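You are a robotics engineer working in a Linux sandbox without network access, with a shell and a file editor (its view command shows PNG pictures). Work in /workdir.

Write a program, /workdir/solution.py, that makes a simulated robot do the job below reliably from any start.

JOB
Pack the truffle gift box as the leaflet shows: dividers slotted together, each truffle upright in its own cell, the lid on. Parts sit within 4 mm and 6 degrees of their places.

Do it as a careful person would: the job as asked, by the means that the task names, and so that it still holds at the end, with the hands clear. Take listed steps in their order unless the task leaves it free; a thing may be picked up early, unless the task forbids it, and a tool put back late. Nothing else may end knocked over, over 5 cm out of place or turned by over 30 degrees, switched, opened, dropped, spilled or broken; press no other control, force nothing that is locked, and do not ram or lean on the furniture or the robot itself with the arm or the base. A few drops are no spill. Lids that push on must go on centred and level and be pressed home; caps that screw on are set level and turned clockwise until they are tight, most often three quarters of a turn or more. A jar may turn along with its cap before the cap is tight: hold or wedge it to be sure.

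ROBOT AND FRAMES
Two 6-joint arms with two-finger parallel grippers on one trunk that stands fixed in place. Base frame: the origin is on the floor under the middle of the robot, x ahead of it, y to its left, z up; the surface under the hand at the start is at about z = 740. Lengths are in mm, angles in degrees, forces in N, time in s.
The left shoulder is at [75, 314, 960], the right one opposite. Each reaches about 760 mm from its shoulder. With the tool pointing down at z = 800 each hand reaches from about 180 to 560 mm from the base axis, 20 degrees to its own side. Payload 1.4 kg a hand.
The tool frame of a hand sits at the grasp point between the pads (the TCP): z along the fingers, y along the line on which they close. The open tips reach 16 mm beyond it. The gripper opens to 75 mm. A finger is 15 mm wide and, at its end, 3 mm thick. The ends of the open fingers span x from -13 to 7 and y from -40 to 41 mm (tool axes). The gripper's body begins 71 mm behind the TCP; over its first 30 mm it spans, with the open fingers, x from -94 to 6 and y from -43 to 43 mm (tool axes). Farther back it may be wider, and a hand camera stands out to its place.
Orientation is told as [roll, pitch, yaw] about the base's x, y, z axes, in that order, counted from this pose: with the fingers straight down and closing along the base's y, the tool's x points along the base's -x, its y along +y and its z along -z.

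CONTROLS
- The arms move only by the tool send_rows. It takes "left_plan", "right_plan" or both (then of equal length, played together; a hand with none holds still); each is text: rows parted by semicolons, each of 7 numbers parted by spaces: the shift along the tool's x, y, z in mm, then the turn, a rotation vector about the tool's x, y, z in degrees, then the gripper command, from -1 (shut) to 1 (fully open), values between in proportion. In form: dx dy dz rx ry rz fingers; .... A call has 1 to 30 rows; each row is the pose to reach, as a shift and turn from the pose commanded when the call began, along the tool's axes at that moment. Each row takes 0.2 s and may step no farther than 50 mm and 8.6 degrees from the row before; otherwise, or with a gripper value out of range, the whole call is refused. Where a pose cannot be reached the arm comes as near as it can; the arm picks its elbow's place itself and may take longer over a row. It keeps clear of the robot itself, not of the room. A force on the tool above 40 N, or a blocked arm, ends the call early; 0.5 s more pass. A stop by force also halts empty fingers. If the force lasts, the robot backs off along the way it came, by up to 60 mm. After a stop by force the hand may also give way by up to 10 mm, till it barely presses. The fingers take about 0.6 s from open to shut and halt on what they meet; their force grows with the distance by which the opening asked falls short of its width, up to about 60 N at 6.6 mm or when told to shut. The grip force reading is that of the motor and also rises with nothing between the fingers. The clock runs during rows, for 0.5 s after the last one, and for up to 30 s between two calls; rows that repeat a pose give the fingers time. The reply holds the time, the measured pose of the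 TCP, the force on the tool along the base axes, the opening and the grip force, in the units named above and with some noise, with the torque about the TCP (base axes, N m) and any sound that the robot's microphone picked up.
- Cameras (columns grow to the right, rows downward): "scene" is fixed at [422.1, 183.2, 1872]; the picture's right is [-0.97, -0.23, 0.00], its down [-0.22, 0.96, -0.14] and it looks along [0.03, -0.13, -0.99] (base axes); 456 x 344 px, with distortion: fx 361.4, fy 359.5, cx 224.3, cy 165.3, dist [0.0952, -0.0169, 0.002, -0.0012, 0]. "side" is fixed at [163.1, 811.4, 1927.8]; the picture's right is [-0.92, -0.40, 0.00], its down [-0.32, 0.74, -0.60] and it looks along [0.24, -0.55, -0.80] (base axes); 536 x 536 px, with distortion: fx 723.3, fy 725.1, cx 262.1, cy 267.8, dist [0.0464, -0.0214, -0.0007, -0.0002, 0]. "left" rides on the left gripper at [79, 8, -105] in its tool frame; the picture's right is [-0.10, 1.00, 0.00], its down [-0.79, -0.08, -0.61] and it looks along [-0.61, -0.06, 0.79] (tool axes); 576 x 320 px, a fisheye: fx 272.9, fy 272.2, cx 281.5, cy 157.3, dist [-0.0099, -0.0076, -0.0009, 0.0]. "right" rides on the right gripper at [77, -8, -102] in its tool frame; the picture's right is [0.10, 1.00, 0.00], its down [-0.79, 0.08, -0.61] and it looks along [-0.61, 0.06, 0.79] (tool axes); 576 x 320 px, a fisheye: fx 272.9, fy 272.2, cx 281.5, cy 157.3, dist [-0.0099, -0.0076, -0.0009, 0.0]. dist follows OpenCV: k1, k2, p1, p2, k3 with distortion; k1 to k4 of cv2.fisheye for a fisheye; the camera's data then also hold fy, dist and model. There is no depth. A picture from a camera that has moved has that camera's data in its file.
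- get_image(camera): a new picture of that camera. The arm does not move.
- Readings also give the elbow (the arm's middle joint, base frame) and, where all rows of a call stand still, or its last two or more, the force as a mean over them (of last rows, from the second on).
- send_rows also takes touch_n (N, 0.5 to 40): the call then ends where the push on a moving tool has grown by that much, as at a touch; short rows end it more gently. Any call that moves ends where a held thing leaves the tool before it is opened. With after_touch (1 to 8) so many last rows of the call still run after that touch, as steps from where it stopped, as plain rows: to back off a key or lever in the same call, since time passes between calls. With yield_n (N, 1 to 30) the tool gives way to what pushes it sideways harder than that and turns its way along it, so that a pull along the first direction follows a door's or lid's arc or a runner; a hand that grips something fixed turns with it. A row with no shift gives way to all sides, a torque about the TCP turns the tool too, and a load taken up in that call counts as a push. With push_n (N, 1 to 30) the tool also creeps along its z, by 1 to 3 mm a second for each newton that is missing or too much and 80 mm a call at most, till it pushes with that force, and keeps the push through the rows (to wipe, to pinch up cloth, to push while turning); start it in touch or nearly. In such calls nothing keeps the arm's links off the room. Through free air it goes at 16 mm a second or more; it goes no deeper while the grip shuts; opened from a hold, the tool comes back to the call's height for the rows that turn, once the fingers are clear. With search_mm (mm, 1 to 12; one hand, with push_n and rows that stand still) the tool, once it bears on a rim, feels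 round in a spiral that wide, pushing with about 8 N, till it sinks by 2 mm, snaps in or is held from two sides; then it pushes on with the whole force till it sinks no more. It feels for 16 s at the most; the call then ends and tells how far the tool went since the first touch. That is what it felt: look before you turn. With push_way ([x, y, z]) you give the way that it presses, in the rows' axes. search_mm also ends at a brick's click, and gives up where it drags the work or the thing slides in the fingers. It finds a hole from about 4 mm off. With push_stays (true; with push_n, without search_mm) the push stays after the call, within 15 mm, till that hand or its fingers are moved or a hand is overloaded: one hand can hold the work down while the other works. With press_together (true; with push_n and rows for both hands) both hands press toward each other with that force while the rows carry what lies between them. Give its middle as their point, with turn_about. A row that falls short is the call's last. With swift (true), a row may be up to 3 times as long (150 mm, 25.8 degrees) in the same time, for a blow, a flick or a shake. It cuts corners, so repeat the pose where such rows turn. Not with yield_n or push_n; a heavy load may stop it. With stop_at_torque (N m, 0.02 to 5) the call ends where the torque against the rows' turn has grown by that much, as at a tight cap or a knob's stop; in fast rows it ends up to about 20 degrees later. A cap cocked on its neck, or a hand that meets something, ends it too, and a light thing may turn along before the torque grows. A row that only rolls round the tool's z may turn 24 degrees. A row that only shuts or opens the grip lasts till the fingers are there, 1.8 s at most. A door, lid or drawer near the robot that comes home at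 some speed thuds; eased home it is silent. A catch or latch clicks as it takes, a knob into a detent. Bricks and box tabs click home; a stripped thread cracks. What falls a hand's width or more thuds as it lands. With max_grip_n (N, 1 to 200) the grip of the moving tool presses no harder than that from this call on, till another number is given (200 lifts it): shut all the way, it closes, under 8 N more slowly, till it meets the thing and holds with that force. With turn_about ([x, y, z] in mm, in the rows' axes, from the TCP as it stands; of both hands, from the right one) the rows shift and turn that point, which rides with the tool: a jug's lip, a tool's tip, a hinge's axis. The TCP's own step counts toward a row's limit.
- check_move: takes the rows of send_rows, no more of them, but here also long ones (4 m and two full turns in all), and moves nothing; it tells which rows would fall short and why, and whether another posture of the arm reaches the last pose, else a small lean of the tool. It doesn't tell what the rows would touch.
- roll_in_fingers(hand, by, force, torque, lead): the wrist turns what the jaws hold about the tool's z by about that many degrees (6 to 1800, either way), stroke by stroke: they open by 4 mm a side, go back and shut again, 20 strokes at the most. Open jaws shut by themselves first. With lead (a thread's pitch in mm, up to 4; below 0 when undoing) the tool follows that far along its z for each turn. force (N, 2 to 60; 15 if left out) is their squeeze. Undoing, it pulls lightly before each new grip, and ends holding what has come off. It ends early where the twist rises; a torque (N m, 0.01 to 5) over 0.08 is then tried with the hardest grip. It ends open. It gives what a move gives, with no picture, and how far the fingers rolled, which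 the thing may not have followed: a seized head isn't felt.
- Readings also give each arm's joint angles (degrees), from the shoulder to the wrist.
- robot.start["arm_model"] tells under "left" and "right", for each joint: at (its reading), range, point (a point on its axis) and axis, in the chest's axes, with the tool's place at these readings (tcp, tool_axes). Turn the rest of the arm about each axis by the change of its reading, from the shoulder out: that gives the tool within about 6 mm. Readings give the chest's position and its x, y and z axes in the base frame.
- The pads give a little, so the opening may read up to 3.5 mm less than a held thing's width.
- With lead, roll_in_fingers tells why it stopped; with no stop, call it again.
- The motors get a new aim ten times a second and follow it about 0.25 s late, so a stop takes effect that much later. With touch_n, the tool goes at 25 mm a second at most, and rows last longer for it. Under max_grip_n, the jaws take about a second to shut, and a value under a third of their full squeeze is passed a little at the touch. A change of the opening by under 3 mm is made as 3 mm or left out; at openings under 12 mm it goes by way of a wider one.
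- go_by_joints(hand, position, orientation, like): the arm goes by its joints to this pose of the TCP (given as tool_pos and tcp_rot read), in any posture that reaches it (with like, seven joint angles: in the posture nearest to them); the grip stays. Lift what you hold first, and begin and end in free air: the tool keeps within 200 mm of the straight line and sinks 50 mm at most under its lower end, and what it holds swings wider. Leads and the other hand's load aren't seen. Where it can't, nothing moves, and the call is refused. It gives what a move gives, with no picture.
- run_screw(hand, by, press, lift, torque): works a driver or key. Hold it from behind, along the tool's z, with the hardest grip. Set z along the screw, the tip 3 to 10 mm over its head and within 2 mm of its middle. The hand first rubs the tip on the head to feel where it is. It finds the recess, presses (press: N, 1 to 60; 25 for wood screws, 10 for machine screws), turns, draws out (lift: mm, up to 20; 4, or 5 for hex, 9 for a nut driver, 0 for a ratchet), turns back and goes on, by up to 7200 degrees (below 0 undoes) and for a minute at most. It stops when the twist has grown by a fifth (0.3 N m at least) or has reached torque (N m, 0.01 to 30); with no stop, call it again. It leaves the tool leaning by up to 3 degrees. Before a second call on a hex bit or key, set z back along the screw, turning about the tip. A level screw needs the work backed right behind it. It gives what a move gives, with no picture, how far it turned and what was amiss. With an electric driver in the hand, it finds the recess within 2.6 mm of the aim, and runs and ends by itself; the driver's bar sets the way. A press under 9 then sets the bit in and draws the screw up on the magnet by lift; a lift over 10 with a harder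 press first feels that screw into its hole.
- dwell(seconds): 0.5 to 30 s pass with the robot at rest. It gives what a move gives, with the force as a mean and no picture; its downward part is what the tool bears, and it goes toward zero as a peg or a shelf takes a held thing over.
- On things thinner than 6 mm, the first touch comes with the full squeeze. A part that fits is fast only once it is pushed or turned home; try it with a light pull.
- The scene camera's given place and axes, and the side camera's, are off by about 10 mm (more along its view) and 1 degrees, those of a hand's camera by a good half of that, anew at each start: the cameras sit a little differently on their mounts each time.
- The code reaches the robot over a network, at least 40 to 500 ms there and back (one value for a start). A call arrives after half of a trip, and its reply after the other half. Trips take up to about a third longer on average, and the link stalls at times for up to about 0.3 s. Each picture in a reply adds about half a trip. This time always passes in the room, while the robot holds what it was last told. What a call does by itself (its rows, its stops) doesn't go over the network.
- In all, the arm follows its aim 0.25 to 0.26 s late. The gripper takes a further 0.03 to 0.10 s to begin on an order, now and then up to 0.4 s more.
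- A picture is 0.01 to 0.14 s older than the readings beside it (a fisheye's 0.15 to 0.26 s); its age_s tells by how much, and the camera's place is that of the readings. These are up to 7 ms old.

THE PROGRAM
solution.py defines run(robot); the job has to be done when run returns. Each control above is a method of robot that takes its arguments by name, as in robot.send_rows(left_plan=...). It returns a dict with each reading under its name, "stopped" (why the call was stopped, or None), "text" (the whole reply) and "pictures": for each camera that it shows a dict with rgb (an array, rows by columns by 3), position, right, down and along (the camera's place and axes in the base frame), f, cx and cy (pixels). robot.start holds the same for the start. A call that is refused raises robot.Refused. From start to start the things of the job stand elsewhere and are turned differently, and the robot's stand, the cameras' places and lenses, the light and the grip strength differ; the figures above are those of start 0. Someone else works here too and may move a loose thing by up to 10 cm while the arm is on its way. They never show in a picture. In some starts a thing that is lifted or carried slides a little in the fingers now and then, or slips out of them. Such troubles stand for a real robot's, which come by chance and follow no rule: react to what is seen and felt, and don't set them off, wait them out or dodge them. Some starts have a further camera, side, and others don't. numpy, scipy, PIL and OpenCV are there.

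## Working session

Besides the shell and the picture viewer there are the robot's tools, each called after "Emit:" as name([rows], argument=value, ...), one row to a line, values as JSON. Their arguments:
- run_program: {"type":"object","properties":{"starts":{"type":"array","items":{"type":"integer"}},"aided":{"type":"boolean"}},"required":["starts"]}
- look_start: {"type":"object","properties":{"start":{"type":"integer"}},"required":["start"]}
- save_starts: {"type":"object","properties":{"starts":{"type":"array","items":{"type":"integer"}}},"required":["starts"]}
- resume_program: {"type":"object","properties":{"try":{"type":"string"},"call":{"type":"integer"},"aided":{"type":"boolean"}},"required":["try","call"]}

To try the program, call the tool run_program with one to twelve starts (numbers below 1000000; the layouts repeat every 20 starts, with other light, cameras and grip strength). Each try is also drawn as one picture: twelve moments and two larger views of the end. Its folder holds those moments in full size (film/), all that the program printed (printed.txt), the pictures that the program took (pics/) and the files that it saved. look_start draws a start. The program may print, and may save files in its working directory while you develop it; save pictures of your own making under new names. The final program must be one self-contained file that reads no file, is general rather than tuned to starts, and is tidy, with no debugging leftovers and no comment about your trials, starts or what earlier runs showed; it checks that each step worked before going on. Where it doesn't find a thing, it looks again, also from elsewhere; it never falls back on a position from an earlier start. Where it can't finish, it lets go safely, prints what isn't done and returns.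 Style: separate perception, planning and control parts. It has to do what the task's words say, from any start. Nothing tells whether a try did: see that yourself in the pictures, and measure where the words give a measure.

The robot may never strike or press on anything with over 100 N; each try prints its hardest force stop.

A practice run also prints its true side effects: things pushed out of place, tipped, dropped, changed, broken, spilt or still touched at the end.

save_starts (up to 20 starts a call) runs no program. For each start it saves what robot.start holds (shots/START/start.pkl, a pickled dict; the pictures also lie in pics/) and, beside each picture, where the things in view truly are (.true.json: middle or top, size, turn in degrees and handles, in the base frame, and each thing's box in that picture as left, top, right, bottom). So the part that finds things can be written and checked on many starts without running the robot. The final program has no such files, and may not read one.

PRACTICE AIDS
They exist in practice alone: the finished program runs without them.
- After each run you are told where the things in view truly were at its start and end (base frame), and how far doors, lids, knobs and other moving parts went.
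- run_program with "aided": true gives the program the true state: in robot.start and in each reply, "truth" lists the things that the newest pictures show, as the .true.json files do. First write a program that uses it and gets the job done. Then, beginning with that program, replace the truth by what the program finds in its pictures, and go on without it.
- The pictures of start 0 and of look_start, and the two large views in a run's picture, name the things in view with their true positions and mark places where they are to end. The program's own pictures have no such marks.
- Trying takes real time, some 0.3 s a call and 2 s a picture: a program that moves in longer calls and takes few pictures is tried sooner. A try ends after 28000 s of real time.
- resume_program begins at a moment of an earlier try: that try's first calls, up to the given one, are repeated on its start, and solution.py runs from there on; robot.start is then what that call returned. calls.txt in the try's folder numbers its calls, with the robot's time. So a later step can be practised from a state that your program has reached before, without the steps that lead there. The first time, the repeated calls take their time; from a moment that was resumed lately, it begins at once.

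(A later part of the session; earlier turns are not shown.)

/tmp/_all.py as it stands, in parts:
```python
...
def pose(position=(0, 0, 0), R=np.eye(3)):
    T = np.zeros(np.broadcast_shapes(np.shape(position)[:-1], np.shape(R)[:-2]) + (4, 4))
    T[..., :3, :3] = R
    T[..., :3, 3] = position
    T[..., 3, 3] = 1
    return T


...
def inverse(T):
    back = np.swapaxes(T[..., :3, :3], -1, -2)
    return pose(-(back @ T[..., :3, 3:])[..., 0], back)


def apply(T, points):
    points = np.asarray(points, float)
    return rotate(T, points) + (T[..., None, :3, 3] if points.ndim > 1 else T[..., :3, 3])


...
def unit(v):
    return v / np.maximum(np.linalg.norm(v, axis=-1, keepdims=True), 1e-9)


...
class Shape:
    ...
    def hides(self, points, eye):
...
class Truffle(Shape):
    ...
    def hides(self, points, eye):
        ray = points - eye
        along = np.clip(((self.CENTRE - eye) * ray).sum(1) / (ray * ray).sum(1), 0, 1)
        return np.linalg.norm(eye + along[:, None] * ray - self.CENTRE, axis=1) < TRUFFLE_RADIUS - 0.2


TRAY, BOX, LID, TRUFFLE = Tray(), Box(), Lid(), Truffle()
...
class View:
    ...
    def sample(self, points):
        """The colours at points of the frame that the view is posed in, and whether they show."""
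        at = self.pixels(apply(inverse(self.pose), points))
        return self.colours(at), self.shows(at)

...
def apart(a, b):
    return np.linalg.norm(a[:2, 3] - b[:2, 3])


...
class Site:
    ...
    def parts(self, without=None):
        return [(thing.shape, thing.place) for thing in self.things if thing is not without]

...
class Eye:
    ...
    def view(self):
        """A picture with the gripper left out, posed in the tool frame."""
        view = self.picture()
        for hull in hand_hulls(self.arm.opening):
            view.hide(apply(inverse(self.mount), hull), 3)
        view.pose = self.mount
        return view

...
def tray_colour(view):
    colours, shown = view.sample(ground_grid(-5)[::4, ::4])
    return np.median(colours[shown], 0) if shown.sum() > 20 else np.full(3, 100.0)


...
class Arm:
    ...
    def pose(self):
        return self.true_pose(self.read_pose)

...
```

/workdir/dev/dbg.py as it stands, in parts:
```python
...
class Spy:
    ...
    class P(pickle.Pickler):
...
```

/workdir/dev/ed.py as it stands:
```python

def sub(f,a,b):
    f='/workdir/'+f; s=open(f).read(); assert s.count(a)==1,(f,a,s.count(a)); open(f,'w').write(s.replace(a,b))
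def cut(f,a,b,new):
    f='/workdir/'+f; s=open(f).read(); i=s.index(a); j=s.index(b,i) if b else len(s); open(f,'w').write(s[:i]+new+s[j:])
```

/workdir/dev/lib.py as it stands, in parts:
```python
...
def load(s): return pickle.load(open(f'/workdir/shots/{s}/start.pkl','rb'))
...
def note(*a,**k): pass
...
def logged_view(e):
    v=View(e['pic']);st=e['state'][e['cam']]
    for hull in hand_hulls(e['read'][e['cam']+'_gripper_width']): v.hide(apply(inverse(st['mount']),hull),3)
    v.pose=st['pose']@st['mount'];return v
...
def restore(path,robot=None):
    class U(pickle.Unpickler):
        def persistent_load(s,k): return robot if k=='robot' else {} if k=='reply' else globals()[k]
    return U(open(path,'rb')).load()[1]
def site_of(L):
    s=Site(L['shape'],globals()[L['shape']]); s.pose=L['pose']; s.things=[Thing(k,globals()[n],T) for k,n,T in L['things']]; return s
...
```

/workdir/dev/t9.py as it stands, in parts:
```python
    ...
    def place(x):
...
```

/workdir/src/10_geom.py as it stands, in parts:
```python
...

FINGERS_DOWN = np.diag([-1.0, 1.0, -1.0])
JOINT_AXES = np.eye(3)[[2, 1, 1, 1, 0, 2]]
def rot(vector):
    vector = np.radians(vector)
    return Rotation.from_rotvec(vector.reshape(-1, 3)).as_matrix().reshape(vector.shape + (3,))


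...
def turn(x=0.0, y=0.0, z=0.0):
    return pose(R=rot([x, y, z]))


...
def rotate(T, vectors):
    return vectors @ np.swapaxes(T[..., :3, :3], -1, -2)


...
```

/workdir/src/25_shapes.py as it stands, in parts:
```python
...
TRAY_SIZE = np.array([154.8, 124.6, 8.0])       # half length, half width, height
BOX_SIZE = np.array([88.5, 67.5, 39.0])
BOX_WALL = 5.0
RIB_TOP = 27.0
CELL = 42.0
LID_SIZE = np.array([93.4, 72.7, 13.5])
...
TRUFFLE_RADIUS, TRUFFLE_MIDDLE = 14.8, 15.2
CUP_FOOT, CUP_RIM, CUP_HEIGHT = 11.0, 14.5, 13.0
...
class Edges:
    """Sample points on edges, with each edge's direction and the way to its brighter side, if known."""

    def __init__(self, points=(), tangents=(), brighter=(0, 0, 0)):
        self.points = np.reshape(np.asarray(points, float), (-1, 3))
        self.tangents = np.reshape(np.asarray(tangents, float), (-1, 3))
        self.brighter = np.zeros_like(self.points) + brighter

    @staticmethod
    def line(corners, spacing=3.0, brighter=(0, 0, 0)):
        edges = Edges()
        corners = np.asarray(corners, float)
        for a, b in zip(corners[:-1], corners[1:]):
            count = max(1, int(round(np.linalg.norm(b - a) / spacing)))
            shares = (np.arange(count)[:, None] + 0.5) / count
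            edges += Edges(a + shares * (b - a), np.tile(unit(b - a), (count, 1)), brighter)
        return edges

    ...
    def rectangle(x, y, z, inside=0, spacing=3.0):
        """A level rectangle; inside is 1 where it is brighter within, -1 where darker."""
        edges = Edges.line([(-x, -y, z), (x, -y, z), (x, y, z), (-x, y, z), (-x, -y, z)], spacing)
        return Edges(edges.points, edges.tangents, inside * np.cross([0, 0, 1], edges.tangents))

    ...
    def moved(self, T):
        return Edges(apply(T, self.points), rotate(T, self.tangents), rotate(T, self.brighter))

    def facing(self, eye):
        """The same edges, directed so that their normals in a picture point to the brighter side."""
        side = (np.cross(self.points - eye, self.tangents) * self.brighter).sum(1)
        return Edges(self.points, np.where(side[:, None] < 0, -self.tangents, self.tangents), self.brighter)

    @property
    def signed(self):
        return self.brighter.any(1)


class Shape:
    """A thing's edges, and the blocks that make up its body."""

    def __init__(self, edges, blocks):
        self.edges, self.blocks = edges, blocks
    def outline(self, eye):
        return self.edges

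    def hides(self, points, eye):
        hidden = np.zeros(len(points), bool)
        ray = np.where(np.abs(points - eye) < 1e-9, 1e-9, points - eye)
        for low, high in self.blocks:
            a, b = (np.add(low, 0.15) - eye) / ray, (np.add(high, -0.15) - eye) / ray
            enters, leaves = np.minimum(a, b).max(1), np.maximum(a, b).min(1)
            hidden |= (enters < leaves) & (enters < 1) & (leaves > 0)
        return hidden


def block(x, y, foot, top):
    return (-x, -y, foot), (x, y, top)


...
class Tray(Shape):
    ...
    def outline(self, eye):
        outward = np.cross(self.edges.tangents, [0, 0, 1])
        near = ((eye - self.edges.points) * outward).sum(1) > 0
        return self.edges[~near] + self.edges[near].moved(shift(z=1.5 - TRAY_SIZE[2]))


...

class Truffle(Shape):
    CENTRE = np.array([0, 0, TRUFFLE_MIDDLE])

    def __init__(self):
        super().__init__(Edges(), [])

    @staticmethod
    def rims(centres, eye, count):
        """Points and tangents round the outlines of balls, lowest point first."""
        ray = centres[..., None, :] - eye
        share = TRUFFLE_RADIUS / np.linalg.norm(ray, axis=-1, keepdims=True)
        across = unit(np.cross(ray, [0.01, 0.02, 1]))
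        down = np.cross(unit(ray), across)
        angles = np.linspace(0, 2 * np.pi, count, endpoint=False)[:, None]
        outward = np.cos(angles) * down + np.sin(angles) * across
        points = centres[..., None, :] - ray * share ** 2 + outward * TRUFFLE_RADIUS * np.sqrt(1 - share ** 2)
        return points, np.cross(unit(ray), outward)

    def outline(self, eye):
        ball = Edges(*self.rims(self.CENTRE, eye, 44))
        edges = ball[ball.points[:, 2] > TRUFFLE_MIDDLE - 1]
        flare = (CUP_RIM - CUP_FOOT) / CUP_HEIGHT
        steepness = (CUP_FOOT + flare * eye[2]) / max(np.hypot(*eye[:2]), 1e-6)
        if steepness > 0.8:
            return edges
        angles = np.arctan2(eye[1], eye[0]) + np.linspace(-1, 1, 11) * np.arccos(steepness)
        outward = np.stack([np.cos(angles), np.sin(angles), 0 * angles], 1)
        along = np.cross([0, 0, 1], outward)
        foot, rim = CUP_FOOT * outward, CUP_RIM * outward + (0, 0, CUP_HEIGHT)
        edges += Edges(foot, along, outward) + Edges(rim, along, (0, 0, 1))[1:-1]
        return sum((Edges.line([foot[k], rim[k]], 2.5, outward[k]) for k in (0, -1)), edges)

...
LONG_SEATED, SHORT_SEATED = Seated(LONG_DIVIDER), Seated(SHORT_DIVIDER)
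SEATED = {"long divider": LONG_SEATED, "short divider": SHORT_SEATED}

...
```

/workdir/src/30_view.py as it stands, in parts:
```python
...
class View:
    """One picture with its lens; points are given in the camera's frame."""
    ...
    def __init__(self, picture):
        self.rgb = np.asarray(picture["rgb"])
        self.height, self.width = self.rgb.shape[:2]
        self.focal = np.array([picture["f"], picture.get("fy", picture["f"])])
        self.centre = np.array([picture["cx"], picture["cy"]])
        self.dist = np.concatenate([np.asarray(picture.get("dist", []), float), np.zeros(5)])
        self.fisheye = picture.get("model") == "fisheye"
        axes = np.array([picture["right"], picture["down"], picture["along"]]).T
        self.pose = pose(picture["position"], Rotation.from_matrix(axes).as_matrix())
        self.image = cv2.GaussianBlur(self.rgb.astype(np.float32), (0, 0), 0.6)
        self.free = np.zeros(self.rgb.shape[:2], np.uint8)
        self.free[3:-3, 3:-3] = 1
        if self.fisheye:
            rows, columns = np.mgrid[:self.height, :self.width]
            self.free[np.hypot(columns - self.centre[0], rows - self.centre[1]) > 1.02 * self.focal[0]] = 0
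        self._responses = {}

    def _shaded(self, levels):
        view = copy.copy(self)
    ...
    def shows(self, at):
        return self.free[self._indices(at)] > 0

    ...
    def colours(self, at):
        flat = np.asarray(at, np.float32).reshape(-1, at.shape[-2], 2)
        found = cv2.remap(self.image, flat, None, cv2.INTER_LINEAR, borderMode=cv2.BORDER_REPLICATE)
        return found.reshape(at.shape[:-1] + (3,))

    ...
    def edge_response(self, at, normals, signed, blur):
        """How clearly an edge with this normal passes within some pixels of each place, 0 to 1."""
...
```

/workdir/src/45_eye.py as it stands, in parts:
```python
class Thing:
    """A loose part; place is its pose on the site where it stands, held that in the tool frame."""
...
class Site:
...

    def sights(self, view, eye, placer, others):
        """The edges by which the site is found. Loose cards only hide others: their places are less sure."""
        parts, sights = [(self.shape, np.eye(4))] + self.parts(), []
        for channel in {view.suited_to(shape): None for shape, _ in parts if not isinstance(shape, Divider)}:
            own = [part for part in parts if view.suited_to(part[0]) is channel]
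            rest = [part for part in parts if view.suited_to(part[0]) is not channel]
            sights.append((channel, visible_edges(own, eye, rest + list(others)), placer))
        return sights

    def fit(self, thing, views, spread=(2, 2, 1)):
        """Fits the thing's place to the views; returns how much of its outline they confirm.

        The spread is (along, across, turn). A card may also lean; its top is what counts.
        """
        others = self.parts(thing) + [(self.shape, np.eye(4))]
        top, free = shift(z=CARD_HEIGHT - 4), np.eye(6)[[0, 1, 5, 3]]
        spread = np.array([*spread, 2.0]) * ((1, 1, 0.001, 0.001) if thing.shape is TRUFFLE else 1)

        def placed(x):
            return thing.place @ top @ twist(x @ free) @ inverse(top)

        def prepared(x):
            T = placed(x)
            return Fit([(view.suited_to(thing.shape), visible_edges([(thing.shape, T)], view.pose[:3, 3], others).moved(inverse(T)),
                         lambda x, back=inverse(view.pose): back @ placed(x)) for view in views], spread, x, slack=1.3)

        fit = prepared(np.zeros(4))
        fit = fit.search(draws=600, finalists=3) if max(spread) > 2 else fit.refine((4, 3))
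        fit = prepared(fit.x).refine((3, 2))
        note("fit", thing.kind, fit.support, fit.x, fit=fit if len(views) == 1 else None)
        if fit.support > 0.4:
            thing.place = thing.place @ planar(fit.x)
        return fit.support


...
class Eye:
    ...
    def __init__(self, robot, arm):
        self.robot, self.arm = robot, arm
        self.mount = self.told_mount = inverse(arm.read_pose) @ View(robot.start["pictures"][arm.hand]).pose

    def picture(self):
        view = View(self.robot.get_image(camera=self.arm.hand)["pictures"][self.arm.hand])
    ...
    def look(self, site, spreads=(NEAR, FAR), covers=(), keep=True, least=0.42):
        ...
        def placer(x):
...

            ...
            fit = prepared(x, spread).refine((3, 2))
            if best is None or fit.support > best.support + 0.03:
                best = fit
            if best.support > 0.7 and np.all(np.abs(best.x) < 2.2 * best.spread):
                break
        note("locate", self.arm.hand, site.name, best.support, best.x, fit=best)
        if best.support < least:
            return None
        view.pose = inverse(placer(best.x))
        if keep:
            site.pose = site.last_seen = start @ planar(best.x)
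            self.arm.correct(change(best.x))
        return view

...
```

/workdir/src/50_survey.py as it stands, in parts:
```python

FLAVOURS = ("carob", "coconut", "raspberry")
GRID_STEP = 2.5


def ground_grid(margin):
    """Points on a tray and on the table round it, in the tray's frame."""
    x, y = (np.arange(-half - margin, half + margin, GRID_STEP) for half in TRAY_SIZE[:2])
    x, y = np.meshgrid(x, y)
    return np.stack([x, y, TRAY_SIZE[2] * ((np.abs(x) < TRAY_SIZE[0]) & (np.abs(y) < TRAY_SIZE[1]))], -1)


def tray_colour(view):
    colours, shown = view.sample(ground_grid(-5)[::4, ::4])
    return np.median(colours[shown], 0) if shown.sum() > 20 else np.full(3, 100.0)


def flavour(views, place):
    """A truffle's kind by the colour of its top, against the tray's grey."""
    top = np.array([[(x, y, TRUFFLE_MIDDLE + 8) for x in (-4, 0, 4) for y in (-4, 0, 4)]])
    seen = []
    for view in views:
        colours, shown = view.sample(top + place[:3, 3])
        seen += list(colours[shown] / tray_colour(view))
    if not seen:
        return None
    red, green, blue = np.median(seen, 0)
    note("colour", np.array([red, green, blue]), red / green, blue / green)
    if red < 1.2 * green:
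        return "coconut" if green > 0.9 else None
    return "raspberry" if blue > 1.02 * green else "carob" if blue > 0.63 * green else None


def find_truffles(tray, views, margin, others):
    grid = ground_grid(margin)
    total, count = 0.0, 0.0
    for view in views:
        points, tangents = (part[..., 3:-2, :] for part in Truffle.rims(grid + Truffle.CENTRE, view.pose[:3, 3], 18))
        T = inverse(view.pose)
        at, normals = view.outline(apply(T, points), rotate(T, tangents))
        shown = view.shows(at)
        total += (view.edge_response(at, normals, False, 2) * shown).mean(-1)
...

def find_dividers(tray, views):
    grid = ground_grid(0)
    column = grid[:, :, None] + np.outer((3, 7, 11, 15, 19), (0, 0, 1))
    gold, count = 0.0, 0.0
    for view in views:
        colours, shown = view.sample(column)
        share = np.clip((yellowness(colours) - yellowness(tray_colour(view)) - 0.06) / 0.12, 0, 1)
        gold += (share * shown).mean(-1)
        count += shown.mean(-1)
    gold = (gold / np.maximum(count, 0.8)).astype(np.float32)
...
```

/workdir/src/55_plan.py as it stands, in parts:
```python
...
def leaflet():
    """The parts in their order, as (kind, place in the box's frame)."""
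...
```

View /tmp/a.png

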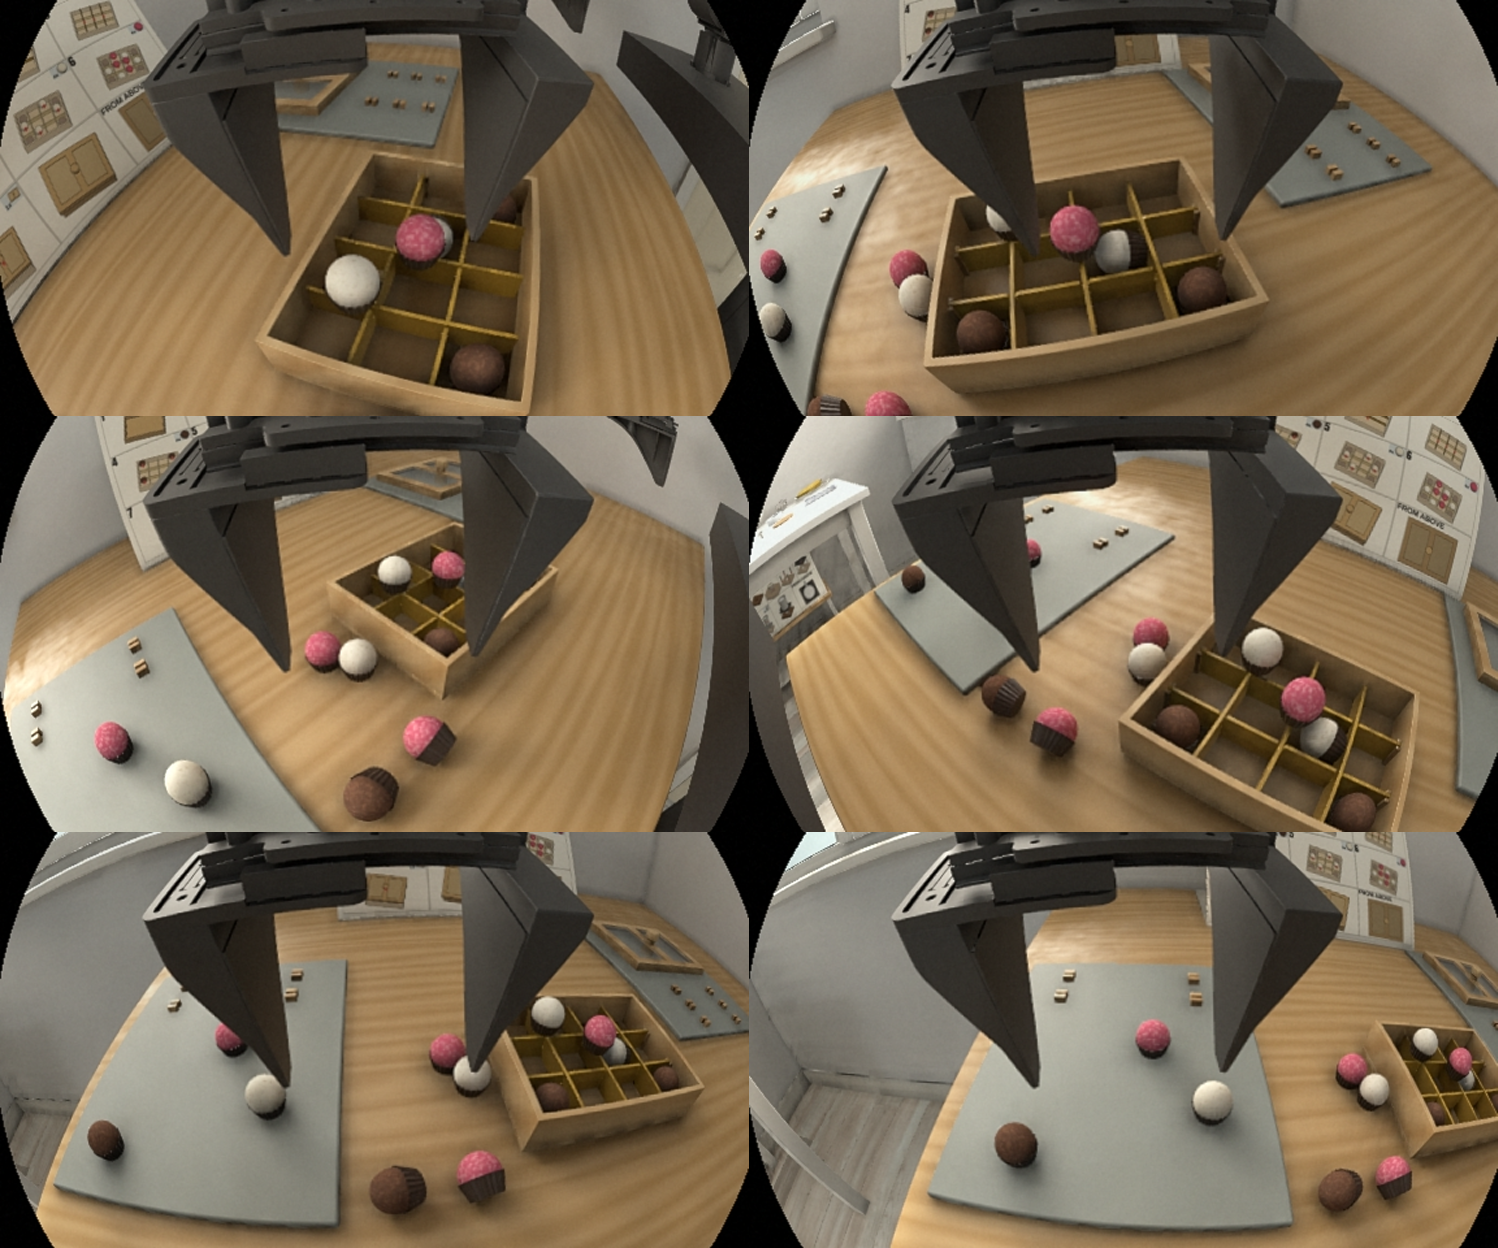

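```bash
cd /workdir; cat > dev/t32.py <<'E'
import sys; sys.path.insert(0,'/workdir/dev')
from lib import *
k=np.arange(200)+.5; z=1-2*k/200; a=k*np.pi*(3-5**.5); S=np.stack([np.sqrt(1-z*z)*np.cos(a),np.sqrt(1-z*z)*np.sin(a),z],1)
def cols(site,view,place,without=None,sel=None,R=14.8):
    eye=view.pose[:3,3]; P=place[:3,3]+Truffle.CENTRE+R*S; f=(unit(eye-P)*S).sum(1)
    c,sh=view.sample(P[None]); c,sh=c[0],sh[0]&(f>0.35)
    for shape,T in site.parts(without)+[(site.shape,np.eye(4))]:
        b=inverse(T); sh&=~shape.hides(apply(b,P),apply(b,eye))
    return c[sh&sel]
D={}
for r in sorted(glob.glob('/workdir/runs/02[458]*')):
    L=pickle.load(open(r+'/log.pkl','rb')); white=None; out={}
    E=[e for e in L if e['cam']=='left' and e.get('look') and e['look']['result'] is not None]
    for n,e in enumerate(E):
        site=site_of(e['look'])
        if white is not None and n%3: continue
        v=logged_view(e); v.pose=e['look']['result']
        if site.shape is TRAY:
            if white is None: white=tray_colour(v)
            out.setdefault('tray',[]).append(tray_colour(v)[None]/white)
            for t in site.things:
                if t.shape is TRUFFLE:
                    out.setdefault('T'+t.kind,[]).append(cols(site,v,t.place,t,S[:,2]>0.05)/white); out.setdefault('cup',[]).append(cols(site,v,t.place,t,S[:,2]<-0.3)/white)
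        elif site.shape is BOX and white is not None and len(site.things)>=5 and not e['look']['held'] and not e['look']['covers']:
            for kind,p in leaflet()[5:]:
                t=next((t for t in site.things if t.shape is TRUFFLE and apart(t.place,p)<12),None)
                out.setdefault('B'+t.kind if t else 'empty',[]).append(cols(site,v,t.place if t else p,t,S[:,2]>0.05)/white)
    D[r[-12:]]={k:np.vstack(v) for k,v in out.items()}; D[r[-12:]]['white']=white
pickle.dump(D,open('/tmp/cols.pkl','wb'))
def F(c): l=np.log(c+0.03); return np.stack([l[:,0]-l[:,1],l[:,2]-l[:,1],l[:,1]],1)
ks=['Tcarob','Bcarob','empty','cup','Bcoconut','Braspberry','tray']
print(ks)
for r,d in D.items():
    print(r[-3:],d['white'].round(),' | '.join('%.2f %.2f %.1f'%tuple(np.median(F(d[k]),0)) if k in d and len(d[k]) else '-' for k in ks))
for k in ks:
    f=F(np.vstack([d[k] for d in D.values() if k in d])); print(k,len(f),np.percentile(f,[10,50,90],0).T.round(2).tolist())
E
python dev/t32.py
```

```text
['Tcarob', 'Bcarob', 'empty', 'cup', 'Bcoconut', 'Braspberry', 'tray']
rt0 [139. 133. 134.] 0.30 -0.17 -0.6 | 0.30 -0.19 -0.9 | 0.22 -0.39 -0.8 | 0.12 -0.06 -1.6 | 0.04 -0.06 0.1 | 0.62 0.16 -0.6 | -0.01 -0.01 0.1
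rt1 [146. 144. 155.] 0.27 -0.15 -0.6 | 0.28 -0.17 -0.9 | 0.21 -0.36 -0.9 | 0.07 -0.01 -1.6 | 0.03 -0.06 0.2 | 0.58 0.15 -0.4 | -0.02 0.00 0.1
rt2 [126. 123. 124.] 0.31 -0.18 -0.6 | 0.32 -0.19 -0.7 | 0.26 -0.46 -0.6 | 0.13 -0.07 -1.5 | 0.05 -0.06 0.3 | 0.62 0.16 -0.4 | 0.00 -0.01 0.2
rt3 [122. 127. 127.] 0.28 -0.17 -0.4 | 0.30 -0.20 -0.9 | 0.24 -0.47 -0.9 | 0.09 -0.09 -1.5 | 0.04 -0.06 0.1 | 0.62 0.15 -0.5 | -0.01 -0.01 0.2
104 [144. 139. 132.] 0.31 -0.20 -0.4 | 0.30 -0.18 -0.9 | 0.22 -0.37 -0.8 | 0.15 -0.10 -1.4 | 0.03 -0.05 0.1 | 0.60 0.16 -0.5 | 0.00 -0.00 0.1
105 [126. 121. 119.] 0.29 -0.16 -0.6 | 0.32 -0.19 -1.0 | 0.25 -0.45 -0.9 | 0.13 -0.07 -1.6 | 0.04 -0.05 0.0 | 0.63 0.17 -0.7 | -0.01 0.00 0.2
106 [121. 119. 122.] 0.30 -0.16 -0.6 | 0.30 -0.19 -0.9 | 0.22 -0.38 -0.7 | 0.13 -0.05 -1.5 | 0.04 -0.06 0.1 | 0.58 0.14 -0.6 | -0.00 -0.00 0.1
107 [103.  97.  91.] 0.30 -0.19 -0.7 | 0.29 -0.20 -0.7 | 0.22 -0.43 -0.6 | 0.11 -0.10 -1.6 | 0.02 -0.05 0.3 | 0.60 0.17 -0.4 | -0.01 -0.00 0.2
109 [110. 101.  97.] 0.28 -0.17 -0.5 | - | - | 0.14 -0.05 -1.4 | - | - | -0.00 -0.00 0.0
110 [143. 139. 128.] 0.29 -0.18 -0.4 | - | - | 0.18 -0.13 -1.1 | - | - | 0.00 -0.01 -0.0
111 [121. 120. 124.] 0.30 -0.17 -0.6 | 0.31 -0.19 -0.9 | 0.23 -0.38 -0.7 | 0.10 -0.06 -1.6 | 0.04 -0.07 0.1 | 0.63 0.15 -0.6 | -0.01 -0.01 0.2
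112 [128. 122. 116.] 0.28 -0.17 -0.5 | 0.28 -0.19 -0.8 | 0.23 -0.46 -0.7 | 0.12 -0.10 -1.5 | 0.01 -0.04 0.3 | - | 0.00 0.00 0.0
106 [125. 122. 126.] 0.30 -0.16 -0.6 | 0.30 -0.19 -0.8 | 0.21 -0.36 -0.6 | 0.12 -0.05 -1.5 | 0.03 -0.07 0.2 | 0.59 0.14 -0.4 | -0.01 -0.00 0.0
109 [110. 102.  98.] 0.29 -0.17 -0.5 | - | - | 0.15 -0.12 -1.5 | - | - | -0.00 -0.01 -0.0
110 [143. 139. 128.] 0.30 -0.18 -0.6 | 0.31 -0.19 -0.9 | 0.23 -0.41 -1.0 | 0.12 -0.11 -1.7 | 0.04 -0.04 0.2 | 0.61 0.17 -0.5 | -0.00 0.00 0.0
112 [112. 107. 102.] 0.28 -0.17 -0.3 | 0.27 -0.21 -0.7 | 0.20 -0.38 -0.5 | 0.12 -0.09 -1.4 | 0.01 -0.04 0.4 | 0.59 0.17 -0.3 | -0.01 0.00 0.2
Tcarob 10562 [[0.24, 0.3, 0.33], [-0.23, -0.17, -0.12], [-1.15, -0.56, -0.19]]
Bcarob 11938 [[0.24, 0.3, 0.35], [-0.38, -0.19, -0.15], [-1.47, -0.84, -0.45]]
empty 18057 [[0.16, 0.22, 0.31], [-0.96, -0.4, -0.25], [-1.09, -0.73, -0.32]]
cup 4621 [[0.06, 0.12, 0.19], [-0.14, -0.07, -0.01], [-1.8, -1.55, -1.14]]
Bcoconut 9794 [[0.01, 0.03, 0.09], [-0.14, -0.06, -0.03], [-0.49, 0.19, 0.55]]
Braspberry 5592 [[0.5, 0.6, 0.69], [0.04, 0.16, 0.21], [-1.11, -0.46, -0.09]]
tray 215 [[-0.03, -0.01, 0.02], [-0.01, -0.0, 0.01], [-0.03, 0.11, 0.26]]
```

```bash
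cd /workdir; cp -r src old/src_028; python - <<'E'
import sys; sys.path.insert(0,'dev')
from ed import *
cut('src/25_shapes.py','class Truffle(Shape):','    @staticmethod\n    def rims','''class Truffle(Shape):
    """A ball in a cup, with its top along the axis. However it lies, its frame stays level under the ball's middle."""

    CENTRE = np.array([0, 0, TRUFFLE_MIDDLE])

    def __init__(self, axis=UP):
        self.axis = axis
        self.stance = pose(self.CENTRE, rot(unit(np.cross(UP, axis)) * np.degrees(np.arccos(axis[2])))) @ pose(-self.CENTRE)
        super().__init__(Edges(), [block(x, y, 0, 2 * TRUFFLE_MIDDLE) for x, y in ((14, 7), (11, 11), (7, 14))])

''')
cut('src/25_shapes.py','''        ball = Edges(*self.rims(self.CENTRE, eye, 44))''','    def hides(self, points, eye):\n        ray = points - eye\n        along','''        return self._upright_outline(apply(inverse(self.stance), eye)).moved(self.stance)

    def _upright_outline(self, eye):
        ball = Edges(*self.rims(self.CENTRE, eye, 44))
        edges = ball[ball.points[:, 2] > TRUFFLE_MIDDLE - 1]
        flare = (CUP_RIM - CUP_FOOT) / CUP_HEIGHT
        steepness = (CUP_FOOT + flare * eye[2]) / max(np.hypot(*eye[:2]), 1e-6)
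        if abs(steepness) > 0.8:
            return edges
        angles = np.arctan2(eye[1], eye[0]) + np.linspace(-1, 1, 11) * np.arccos(steepness)
        outward = np.stack([np.cos(angles), np.sin(angles), 0 * angles], 1)
        along = np.cross(UP, outward)
        foot, rim = CUP_FOOT * outward, CUP_RIM * outward + (0, 0, CUP_HEIGHT)
        bottom = Edges(foot, along, outward).moved(turn(z=0 if eye[2] > 0 else 180))
        edges += bottom + Edges(rim, along, UP)[1:-1]
        return sum((Edges.line([foot[k], rim[k]], 2.5, outward[k]) for k in (0, -1)), edges)

''')
s=open('src/10_geom.py').read().replace('FINGERS_DOWN = np.diag','UP = np.array([0.0, 0.0, 1.0])\nFINGERS_DOWN = np.diag',1); open('src/10_geom.py','w').write(s)
s=open('src/25_shapes.py').read().replace('np.cross([0, 0, 1], ','np.cross(UP, ').replace(', [0, 0, 1])',', UP)'); open('src/25_shapes.py','w').write(s)
sub('src/30_view.py','''        self._responses = {}

    def _shaded''','''        self.grey = np.full(3, 125.0)
        self._responses = {}

    def _shaded''')
sub('src/45_eye.py','''    def sights(self, view''','''    @property
    def truffles(self):
        return [thing for thing in self.things if isinstance(thing.shape, Truffle)]

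    def hides(self, points, eye, without=None):
        return np.any([shape.hides(apply(inverse(T), points), apply(inverse(T), eye))
                       for shape, T in [(self.shape, np.eye(4))] + self.parts(without)], 0)

    def sights(self, view''')
sub('src/45_eye.py','if thing.shape is TRUFFLE else 1)','if isinstance(thing.shape, Truffle) else 1)')
sub('src/45_eye.py','''View(robot.start["pictures"][arm.hand]).pose
''','''View(robot.start["pictures"][arm.hand]).pose
        self.grey = None
''')
sub('src/45_eye.py','''        view.pose = inverse(placer(best.x))
''','''        view.pose = inverse(placer(best.x))
        if self.grey is None and site.shape is TRAY:
            self.grey = tray_colour(view)
        view.grey = view.grey if self.grey is None else self.grey
''')
cut('src/50_survey.py','FLAVOURS =','def find_dividers','''FLAVOURS = ("carob", "coconut", "raspberry")
GRID_STEP = 2.5

# Colours against the trays' grey, as the logarithms of red over green, blue over green, and green.
MATERIALS = {"carob": (0.3, -0.18, -0.7), "coconut": (0.03, -0.05, 0.1), "raspberry": (0.6, 0.16, -0.5),
             "cup": (0.12, -0.07, -1.5), "wood": (0.23, -0.42, -0.4), "gold": (0.25, -1.0, -0.5)}
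CUP = list(MATERIALS).index("cup")


def directions(count):
    """Unit vectors, spread evenly all round."""
    z = 1 - (2 * np.arange(count) + 1) / count
    angles = np.arange(count) * np.pi * (3 - np.sqrt(5))
    return np.stack([np.sqrt(1 - z * z) * np.cos(angles), np.sqrt(1 - z * z) * np.sin(angles), z], 1)


def level_grid(half_length, half_width, z):
    return np.stack(np.meshgrid(*(np.arange(-half, half, GRID_STEP) for half in (half_length, half_width)), [z]), -1)[:, :, 0]


def within(points, size, margin=0.0):
    return np.all(np.abs(points[..., :2]) < size[:2] + margin, -1)


def tray_grid(margin):
    """Points on a tray and on the table round it, in the tray's frame."""
    grid = level_grid(*TRAY_SIZE[:2] + margin, 0.0)
    grid[within(grid, TRAY_SIZE), 2] = TRAY_SIZE[2]
    return grid


def clear_of(points, site, other, size, margin):
    """Of these points in the site's frame, those that lie outside the other site."""
    return points[~within(apply(inverse(other.pose) @ site.pose, points), size, margin)]


def tray_colour(view):
    colours, shown = view.sample(tray_grid(-5)[::4, ::4])
    return np.median(colours[shown], 0) if shown.sum() > 20 else view.grey


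def materials(view, points):
    """For each point, 1 for the material that its colour is nearest to; all 0 where it doesn't show."""
    colours, shown = view.sample(points)
    red, green, blue = np.moveaxis(np.log(colours / view.grey + 0.03), -1, 0)
    away = np.stack([red - green, blue - green, green], -1)[..., None, :] - list(MATERIALS.values())
    return np.eye(len(MATERIALS))[np.linalg.norm(away * (1, 1, 0.12), axis=-1).argmin(-1)] * shown[..., None]


def recognise(site, views, truffle):
    """Tells a truffle's flavour and how it lies, by the colours round its ball. False if they don't fit one."""
    outward = directions(400)
    points, votes = apply(truffle.place, Truffle.CENTRE) + TRUFFLE_RADIUS * outward, []
    for view in views:
        eye = view.pose[:3, 3]
        facing = (unit(eye - points) * outward).sum(1)
        votes.append(materials(view, points) * (facing * (facing > 0.3) * ~site.hides(points, eye, truffle))[:, None])
    by_view, by_side = np.sum(votes, 1), np.sum(votes, 0)
    flavour = by_view.sum(0)[:len(FLAVOURS)].argmax()
    shares = (by_view[:, flavour] + by_view[:, CUP] + 3) / (by_view.sum(1) + 3)
    lead = (by_side[:, flavour] - by_side[:, CUP]) / max(by_side.sum(), 1)
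    axes = np.vstack([UP, outward])
    scores = np.sign(axes @ outward.T + 0.15) @ lead
    axis = unit(np.exp(40 * scores) @ axes)
    note("recognise", FLAVOURS[flavour], float(shares.min()), float(by_view[:, flavour].sum()), float(scores.max() - scores[0]), axis)
    if shares.min() < 0.6 or by_view[:, flavour].sum() < 8:
        return False
    truffle.kind = FLAVOURS[flavour]
    truffle.shape = Truffle(axis) if scores.max() > scores[0] + 0.2 and axis[2] < 0.8 else TRUFFLE
    return True


def measure_truffle(site, views, truffle, spread, least):
    """Fits a truffle's place, flavour and stance to the views; least is how much of its outline must show."""
    support = site.fit(truffle, views, (spread, spread, 1))
    if not recognise(site, views, truffle):
        return False
    if truffle.shape is not TRUFFLE:
        support = site.fit(truffle, views, (3, 3, 1))
        recognise(site, views, truffle)
    return support > least


def find_truffles(site, views, feet):
    """Adds to the site's list the truffles that stand or lie on any of these points."""
    total, count = 0.0, 0.0
    for view in views:
        eye, T = view.pose[:3, 3], inverse(view.pose)
        points, tangents = (part[..., 3:-2, :] for part in Truffle.rims(feet + Truffle.CENTRE, eye, 18))
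        at, normals = view.outline(apply(T, points), rotate(T, tangents))
        crowns = feet + Truffle.CENTRE + (0, 0, 8)
        shown = view.shows(at) & ~site.hides(crowns, eye)[:, None]
        total += (view.edge_response(at, normals, False, 2) * shown).mean(-1) * ~materials(view, crowns)[:, CUP + 1:].any(1)
        count += shown.mean(-1)
    scores = total / np.maximum(count, min(1.6, 0.7 * len(views)))
    for _ in range(30):
        best = scores.argmax()
        if scores[best] < 0.3:
            break
        note("peak", float(scores[best]), feet[best])
        truffle = Thing("truffle", TRUFFLE, pose(feet[best]))
        found = measure_truffle(site, views, truffle, 2, 0.55)
        site.things += [truffle] * found
        scores[np.linalg.norm(feet - feet[best], axis=1) < TRUFFLE_RADIUS * (1.7 if found else 0.7)] = 0


def survey_tray(tray, views, box, lid):
    """Lists the dividers and the truffles on the tray and next to it."""
    find_dividers(tray, views)
    feet = clear_of(clear_of(tray_grid(40).reshape(-1, 3), tray, box, BOX_SIZE, 5), tray, lid, LID_SIZE, 5)
    for card in tray.things:
        feet = feet[~within(apply(inverse(card.place), feet), np.array([card.shape.half + 5, TRUFFLE_RADIUS - 2]))]
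    find_truffles(tray, views, feet)


def survey_box(box, views, trays):
    """Lists anew the truffles in the box's cells, on top of them, and on the table round the box."""
    known = box.truffles
    box.things = [thing for thing in box.things if thing not in known]
    feet = level_grid(*BOX_SIZE[:2] + (170, 110), 0.0).reshape(-1, 3)
    for site, size, margin in [(box, BOX_SIZE, 10)] + [(tray, TRAY_SIZE, 0) for tray in trays]:
        feet = clear_of(feet, box, site, size, margin)
    find_truffles(box, views, np.vstack([feet, level_grid(*BOX_SIZE[:2] - 15, RIB_TOP).reshape(-1, 3)]))
    truffles = [Thing("truffle", TRUFFLE, next((old.place for old in known if in_cell(old, cell)), cell)) for cell in CELLS]
    box.things += [truffle for truffle in truffles if recognise(box, views, truffle)]
    for truffle in truffles:
        box.things = [thing for thing in box.things if thing is not truffle]
        box.things += [truffle] * measure_truffle(box, views, truffle, 3, 0.3)


def in_cell(truffle, cell):
    return np.linalg.norm(truffle.place[:3, 3] - cell[:3, 3]) < 12


def find_seated(box, views, kind, place):
    """Adds a divider to the box's list if it shows at its place there."""
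    thing = Thing(kind, SEATED[kind], place)
    if box.fit(thing, views, (0.5, 1, 0.5)) > 0.5:
        box.things.append(thing)


''')
sub('src/50_survey.py','grid = ground_grid(0)','grid = tray_grid(0)')
sub('src/25_shapes.py','SEATED = {','CELLS = [pose((u * CELL, v * CELL, BOX_WALL)) for u in (-1.5, -0.5, 0.5, 1.5) for v in (-1, 0, 1)]\nSEATED = {')
sub('src/30_view.py','''        flat = np.asarray(at, np.float32).reshape(-1, at.shape[-2], 2)
        found = cv2.remap(self.image, flat, None, cv2.INTER_LINEAR, borderMode=cv2.BORDER_REPLICATE)
        return found.reshape(at.shape[:-1] + (3,))''','''        count = at.size // 2
        rows = np.resize(at.astype(np.float32), (count // 256 + 1, 256, 2))
        found = cv2.remap(self.image, rows, None, cv2.INTER_LINEAR, borderMode=cv2.BORDER_REPLICATE)
        return found.reshape(-1, 3)[:count].reshape(at.shape[:-1] + (3,))''')
E
cat >> dev/lib.py <<'E'
def looks(r,cam='left'):
    L=pickle.load(open(f'/workdir/runs/{r}/log.pkl','rb'))
    return [e for e in L if e['cam']==cam and e.get('look') and e['look']['result'] is not None]
def posed(e,grey=None):
    v=logged_view(e); v.pose=e['look']['result']
    if grey is not None: v.grey=grey
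    return v
def grey_of(E): return tray_colour(posed(next(e for e in E if e['look']['shape']=='TRAY' or e['look']['shape']=='MAT')))
def tell(site): return [(t.kind[:3],*(site.pose@t.place)[:3,3].round().astype(int).tolist())+(() if t.shape is TRUFFLE else ('az%d'%np.degrees(np.arctan2(*(site.pose[:3,:3]@t.shape.axis)[1::-1])),'t%d'%np.degrees(np.arccos(t.shape.axis[2])))) for t in site.truffles]
E
cat > dev/t33.py <<'E'
import sys,time; sys.path.insert(0,'/workdir/dev')
import lib
from lib import *
E=looks('029_start110'); g=grey_of(E)
job=restore('/workdir/runs/029_start110/cp_drop.pkl')
lib.note=lambda tag,*a,**k: print(tag,*['%.2f'%x if isinstance(x,float) else x for x in a]) if len(sys.argv)>1 and tag in('peak','recognise') else None
for sel in ([-11,-10],[-11,-10,-9,-7,-5]):
    box=site_of(E[-11]['look']); t=time.time()
    survey_box(box,[posed(E[i],g) for i in sel],job.trays.values()); print(tell(box),time.time()-t)
tray=site_of(E[-1]['look']); tray.things=[]; t=time.time()
survey_tray(tray,[posed(e,g) for e in E[-3:]],box,job.lid); print(tell(tray),time.time()-t)
E
python dev/t33.py
```

```text
Traceback (most recent call last):
  File "/workdir/dev/t33.py", line 9, in <module>
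    survey_box(box,[posed(E[i],g) for i in sel],job.trays.values()); print(tell(box),time.time()-t)
    ~~~~~~~~~~^^^^^^^^^^^^^^^^^^^^^^^^^^^^^^^^^^^^^^^^^^^^^^^^^^^^^
  File "/tmp/_all.py", line 1052, in survey_box
    find_truffles(box, views, np.vstack([feet, level_grid(*BOX_SIZE[:2] - 15, RIB_TOP).reshape(-1, 3)]))
    ~~~~~~~~~~~~~^^^^^^^^^^^^^^^^^^^^^^^^^^^^^^^^^^^^^^^^^^^^^^^^^^^^^^^^^^^^^^^^^^^^^^^^^^^^^^^^^^^^^^^
  File "/tmp/_all.py", line 1032, in find_truffles
    site.things += [truffle] * found
                   ~~~~~~~~~~^~~~~~~
TypeError: can't multiply sequence by non-int of type 'numpy.bool'
```

```bash
cd /workdir; python - <<'E'
import sys; sys.path.insert(0,'dev')
from ed import *
cut('src/50_survey.py','def measure_truffle','def find_truffles','''def add_truffle(site, views, place, spread, least):
    """Adds a truffle to the site's list if one shows near this place, with at least that share of its outline."""
    truffle = Thing("truffle", TRUFFLE, place)
    support = site.fit(truffle, views, (spread, spread, 1))
    found = recognise(site, views, truffle)
    if found and truffle.shape is not TRUFFLE:
        support = site.fit(truffle, views, (3, 3, 1))
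        found = recognise(site, views, truffle)
    if found and support > least:
        site.things.append(truffle)
    return truffle in site.things


''')
sub('src/50_survey.py','''        truffle = Thing("truffle", TRUFFLE, pose(feet[best]))
        found = measure_truffle(site, views, truffle, 2, 0.55)
        site.things += [truffle] * found
''','''        found = add_truffle(site, views, pose(feet[best]), 2, 0.55)
''')
cut('src/50_survey.py','''    known = box.truffles
''','def find_seated','''    box.things = [thing for thing in box.things if thing not in box.truffles or any(in_cell(thing, cell) for cell in CELLS)]
    feet = level_grid(*BOX_SIZE[:2] + (170, 110), 0.0).reshape(-1, 3)
    for site, size, margin in [(box, BOX_SIZE, 10)] + [(tray, TRAY_SIZE, 0) for tray in trays]:
        feet = clear_of(feet, box, site, size, margin)
    find_truffles(box, views, np.vstack([feet, level_grid(*BOX_SIZE[:2] - 15, RIB_TOP).reshape(-1, 3)]))
    for cell in CELLS:
        check_cell(box, views, cell)


def in_cell(thing, cell):
    return thing.kind in FLAVOURS and np.linalg.norm(thing.place[:3, 3] - cell[:3, 3]) < 12


def check_cell(box, views, cell):
    """Lists anew what is in the cell, and returns that truffle or None."""
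    guess = next((thing.place for thing in box.things if in_cell(thing, cell)), cell)
    box.things = [thing for thing in box.things if not in_cell(thing, cell)]
    return box.things[-1] if add_truffle(box, views, guess, 3, 0.3) else None


''')
E
python dev/t33.py v | cut -c1-400
```

```text
peak 0.73 [ 41.5 -32.5  27. ]
recognise coconut 0.96 85.26 0.01 [0.41 0.25 0.88]
peak 0.72 [ 1.5 -5.  27. ]
recognise raspberry 0.95 155.61 0.00 [0.28 0.39 0.87]
peak 0.51 [-23.5  17.5  27. ]
recognise coconut 0.27 43.26 0.08 [ 0.47 -0.19  0.86]
peak 0.50 [126.5 -20.    0. ]
recognise raspberry 0.67 54.63 0.01 [-0.29  0.38  0.88]
peak 0.48 [-48.5  47.5  27. ]
recognise carob 0.31 49.90 0.01 [0.45 0.48 0.75]
peak 0.43 [-61.  50.  27.]
recognise carob 0.33 59.69 0.07 [0.77 0.46 0.43]
peak 0.41 [114.    2.5   0. ]
recognise coconut 0.90 61.02 0.03 [-0.15  0.37  0.92]
peak 0.38 [-53.5  32.5  27. ]
recognise carob 0.46 35.97 0.03 [0.28 0.6  0.75]
peak 0.34 [69.  37.5 27. ]
recognise carob 0.27 73.56 0.03 [0.11 0.49 0.86]
recognise carob 0.04 0.00 0.00 [0.01 0.04 1.  ]
recognise carob 0.04 29.38 0.02 [0.12 0.96 0.26]
recognise carob 0.74 84.08 0.00 [0.26 0.34 0.9 ]
recognise carob 0.04 2.26 0.00 [0.68 0.72 0.15]
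recognise coconut 0.83 62.25 0.19 [-0.12 -0.37  0.92]
recognise carob 0.04 1.03 0.00 [-0.59  0.74  0.33]
recognise raspberry 0.30 2.16 0.00 [-0.71  0.4   0.58]
recognise carob 0.04 0.92 0.00 [-0.64 -0.15  0.75]
recognise carob 0.04 26.03 0.00 [-0.35  0.7   0.63]
recognise carob 0.12 14.36 0.00 [0.4  0.32 0.86]
recognise carob 0.04 11.99 0.04 [-0.44  0.9  -0.02]
recognise carob 0.81 133.90 0.00 [0.14 0.03 0.99]
[('coc', 436, 52, 767), ('ras', 408, 12, 767), ('ras', 428, 138, 740), ('coc', 404, 125, 740), ('car', 360, -50, 745), ('coc', 404, -9, 745), ('car', 363, 77, 745)] 1.277909278869629
peak 0.80 [ 41.5 -32.5  27. ]
recognise coconut 0.92 311.06 0.00 [0.21 0.34 0.92]
peak 0.70 [ 1.5 -5.  27. ]
recognise raspberry 0.91 376.97 0.03 [0.36 0.47 0.81]
peak 0.65 [114.    2.5   0. ]
recognise coconut 0.80 245.10 0.02 [0.22 0.18 0.96]
peak 0.61 [126.5  87.5   0. ]
recognise raspberry 0.82 177.53 0.42 [ 0.19 -0.89  0.41]
recognise raspberry 0.83 177.48 0.44 [ 0.19 -0.89  0.42]
peak 0.59 [176.5  92.5   0. ]
recognise carob 0.31 213.49 0.01 [0.02 0.47 0.88]
peak 0.59 [126.5 -22.5   0. ]
recognise raspberry 0.86 258.11 0.01 [0.07 0.53 0.85]
peak 0.40 [-23.5  17.5  27. ]
recognise coconut 0.24 102.82 0.06 [ 0.76 -0.02  0.64]
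peak 0.34 [-48.5  47.5  27. ]
recognise carob 0.36 141.78 0.06 [0.5  0.58 0.64]
peak 0.33 [-61.  50.  27.]
recognise carob 0.32 138.25 0.08 [0.76 0.43 0.48]
recognise carob 0.04 5.22 0.00 [0.84 0.07 0.54]
recognise carob 0.04 44.40 0.04 [0.11 0.98 0.18]
recognise carob 0.73 190.15 0.00 [0.34 0.25 0.91]
recognise carob 0.05 12.21 0.01 [0.62 0.27 0.74]
recognise coconut 0.63 153.93 0.15 [-0.32 -0.21  0.92]
recognise carob 0.04 35.37 0.00 [0.08 0.9  0.44]
recognise carob 0.11 11.14 0.00 [-0.11  0.81  0.57]
recognise carob 0.04 20.60 0.00 [-0.19  0.88  0.43]
recognise carob 0.04 42.09 0.00 [-0.29  0.88  0.37]
recognise carob 0.07 17.99 0.01 [0.45 0.38 0.81]
recognise carob 0.03 28.72 0.02 [-0.27  0.96  0.08]
recognise carob 0.81 287.64 0.00 [0.12 0.07 0.99]
[('coc', 437, 52, 767), ('ras', 408, 12, 767), ('coc', 404, 125, 740), ('ras', 321, 142, 740, 'az10', 't65'), ('ras', 430, 138, 740), ('car', 360, -50, 745), ('coc', 404, -9, 745), ('car', 363, 77, 745)] 2.8697667121887207
peak 0.76 [-109.8   60.4    8. ]
recognise carob 0.95 229.24 0.00 [-0.11 -0.14  0.98]
peak 0.67 [-137.3 -159.6    0. ]
recognise carob 0.94 161.21 0.10 [-0.2   0.67  0.72]
peak 0.64 [  0.2 -29.6   8. ]
recognise raspberry 0.96 236.33 0.01 [-0.35  0.05  0.94]
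peak 0.61 [-64.8 -72.1   8. ]
recognise coconut 1.00 187.33 0.01 [-0.27  0.06  0.96]
[('car', 349, 412, 748), ('car', 314, 193, 740), ('ras', 457, 320, 748), ('coc', 388, 278, 748)] 0.4601736068725586
```

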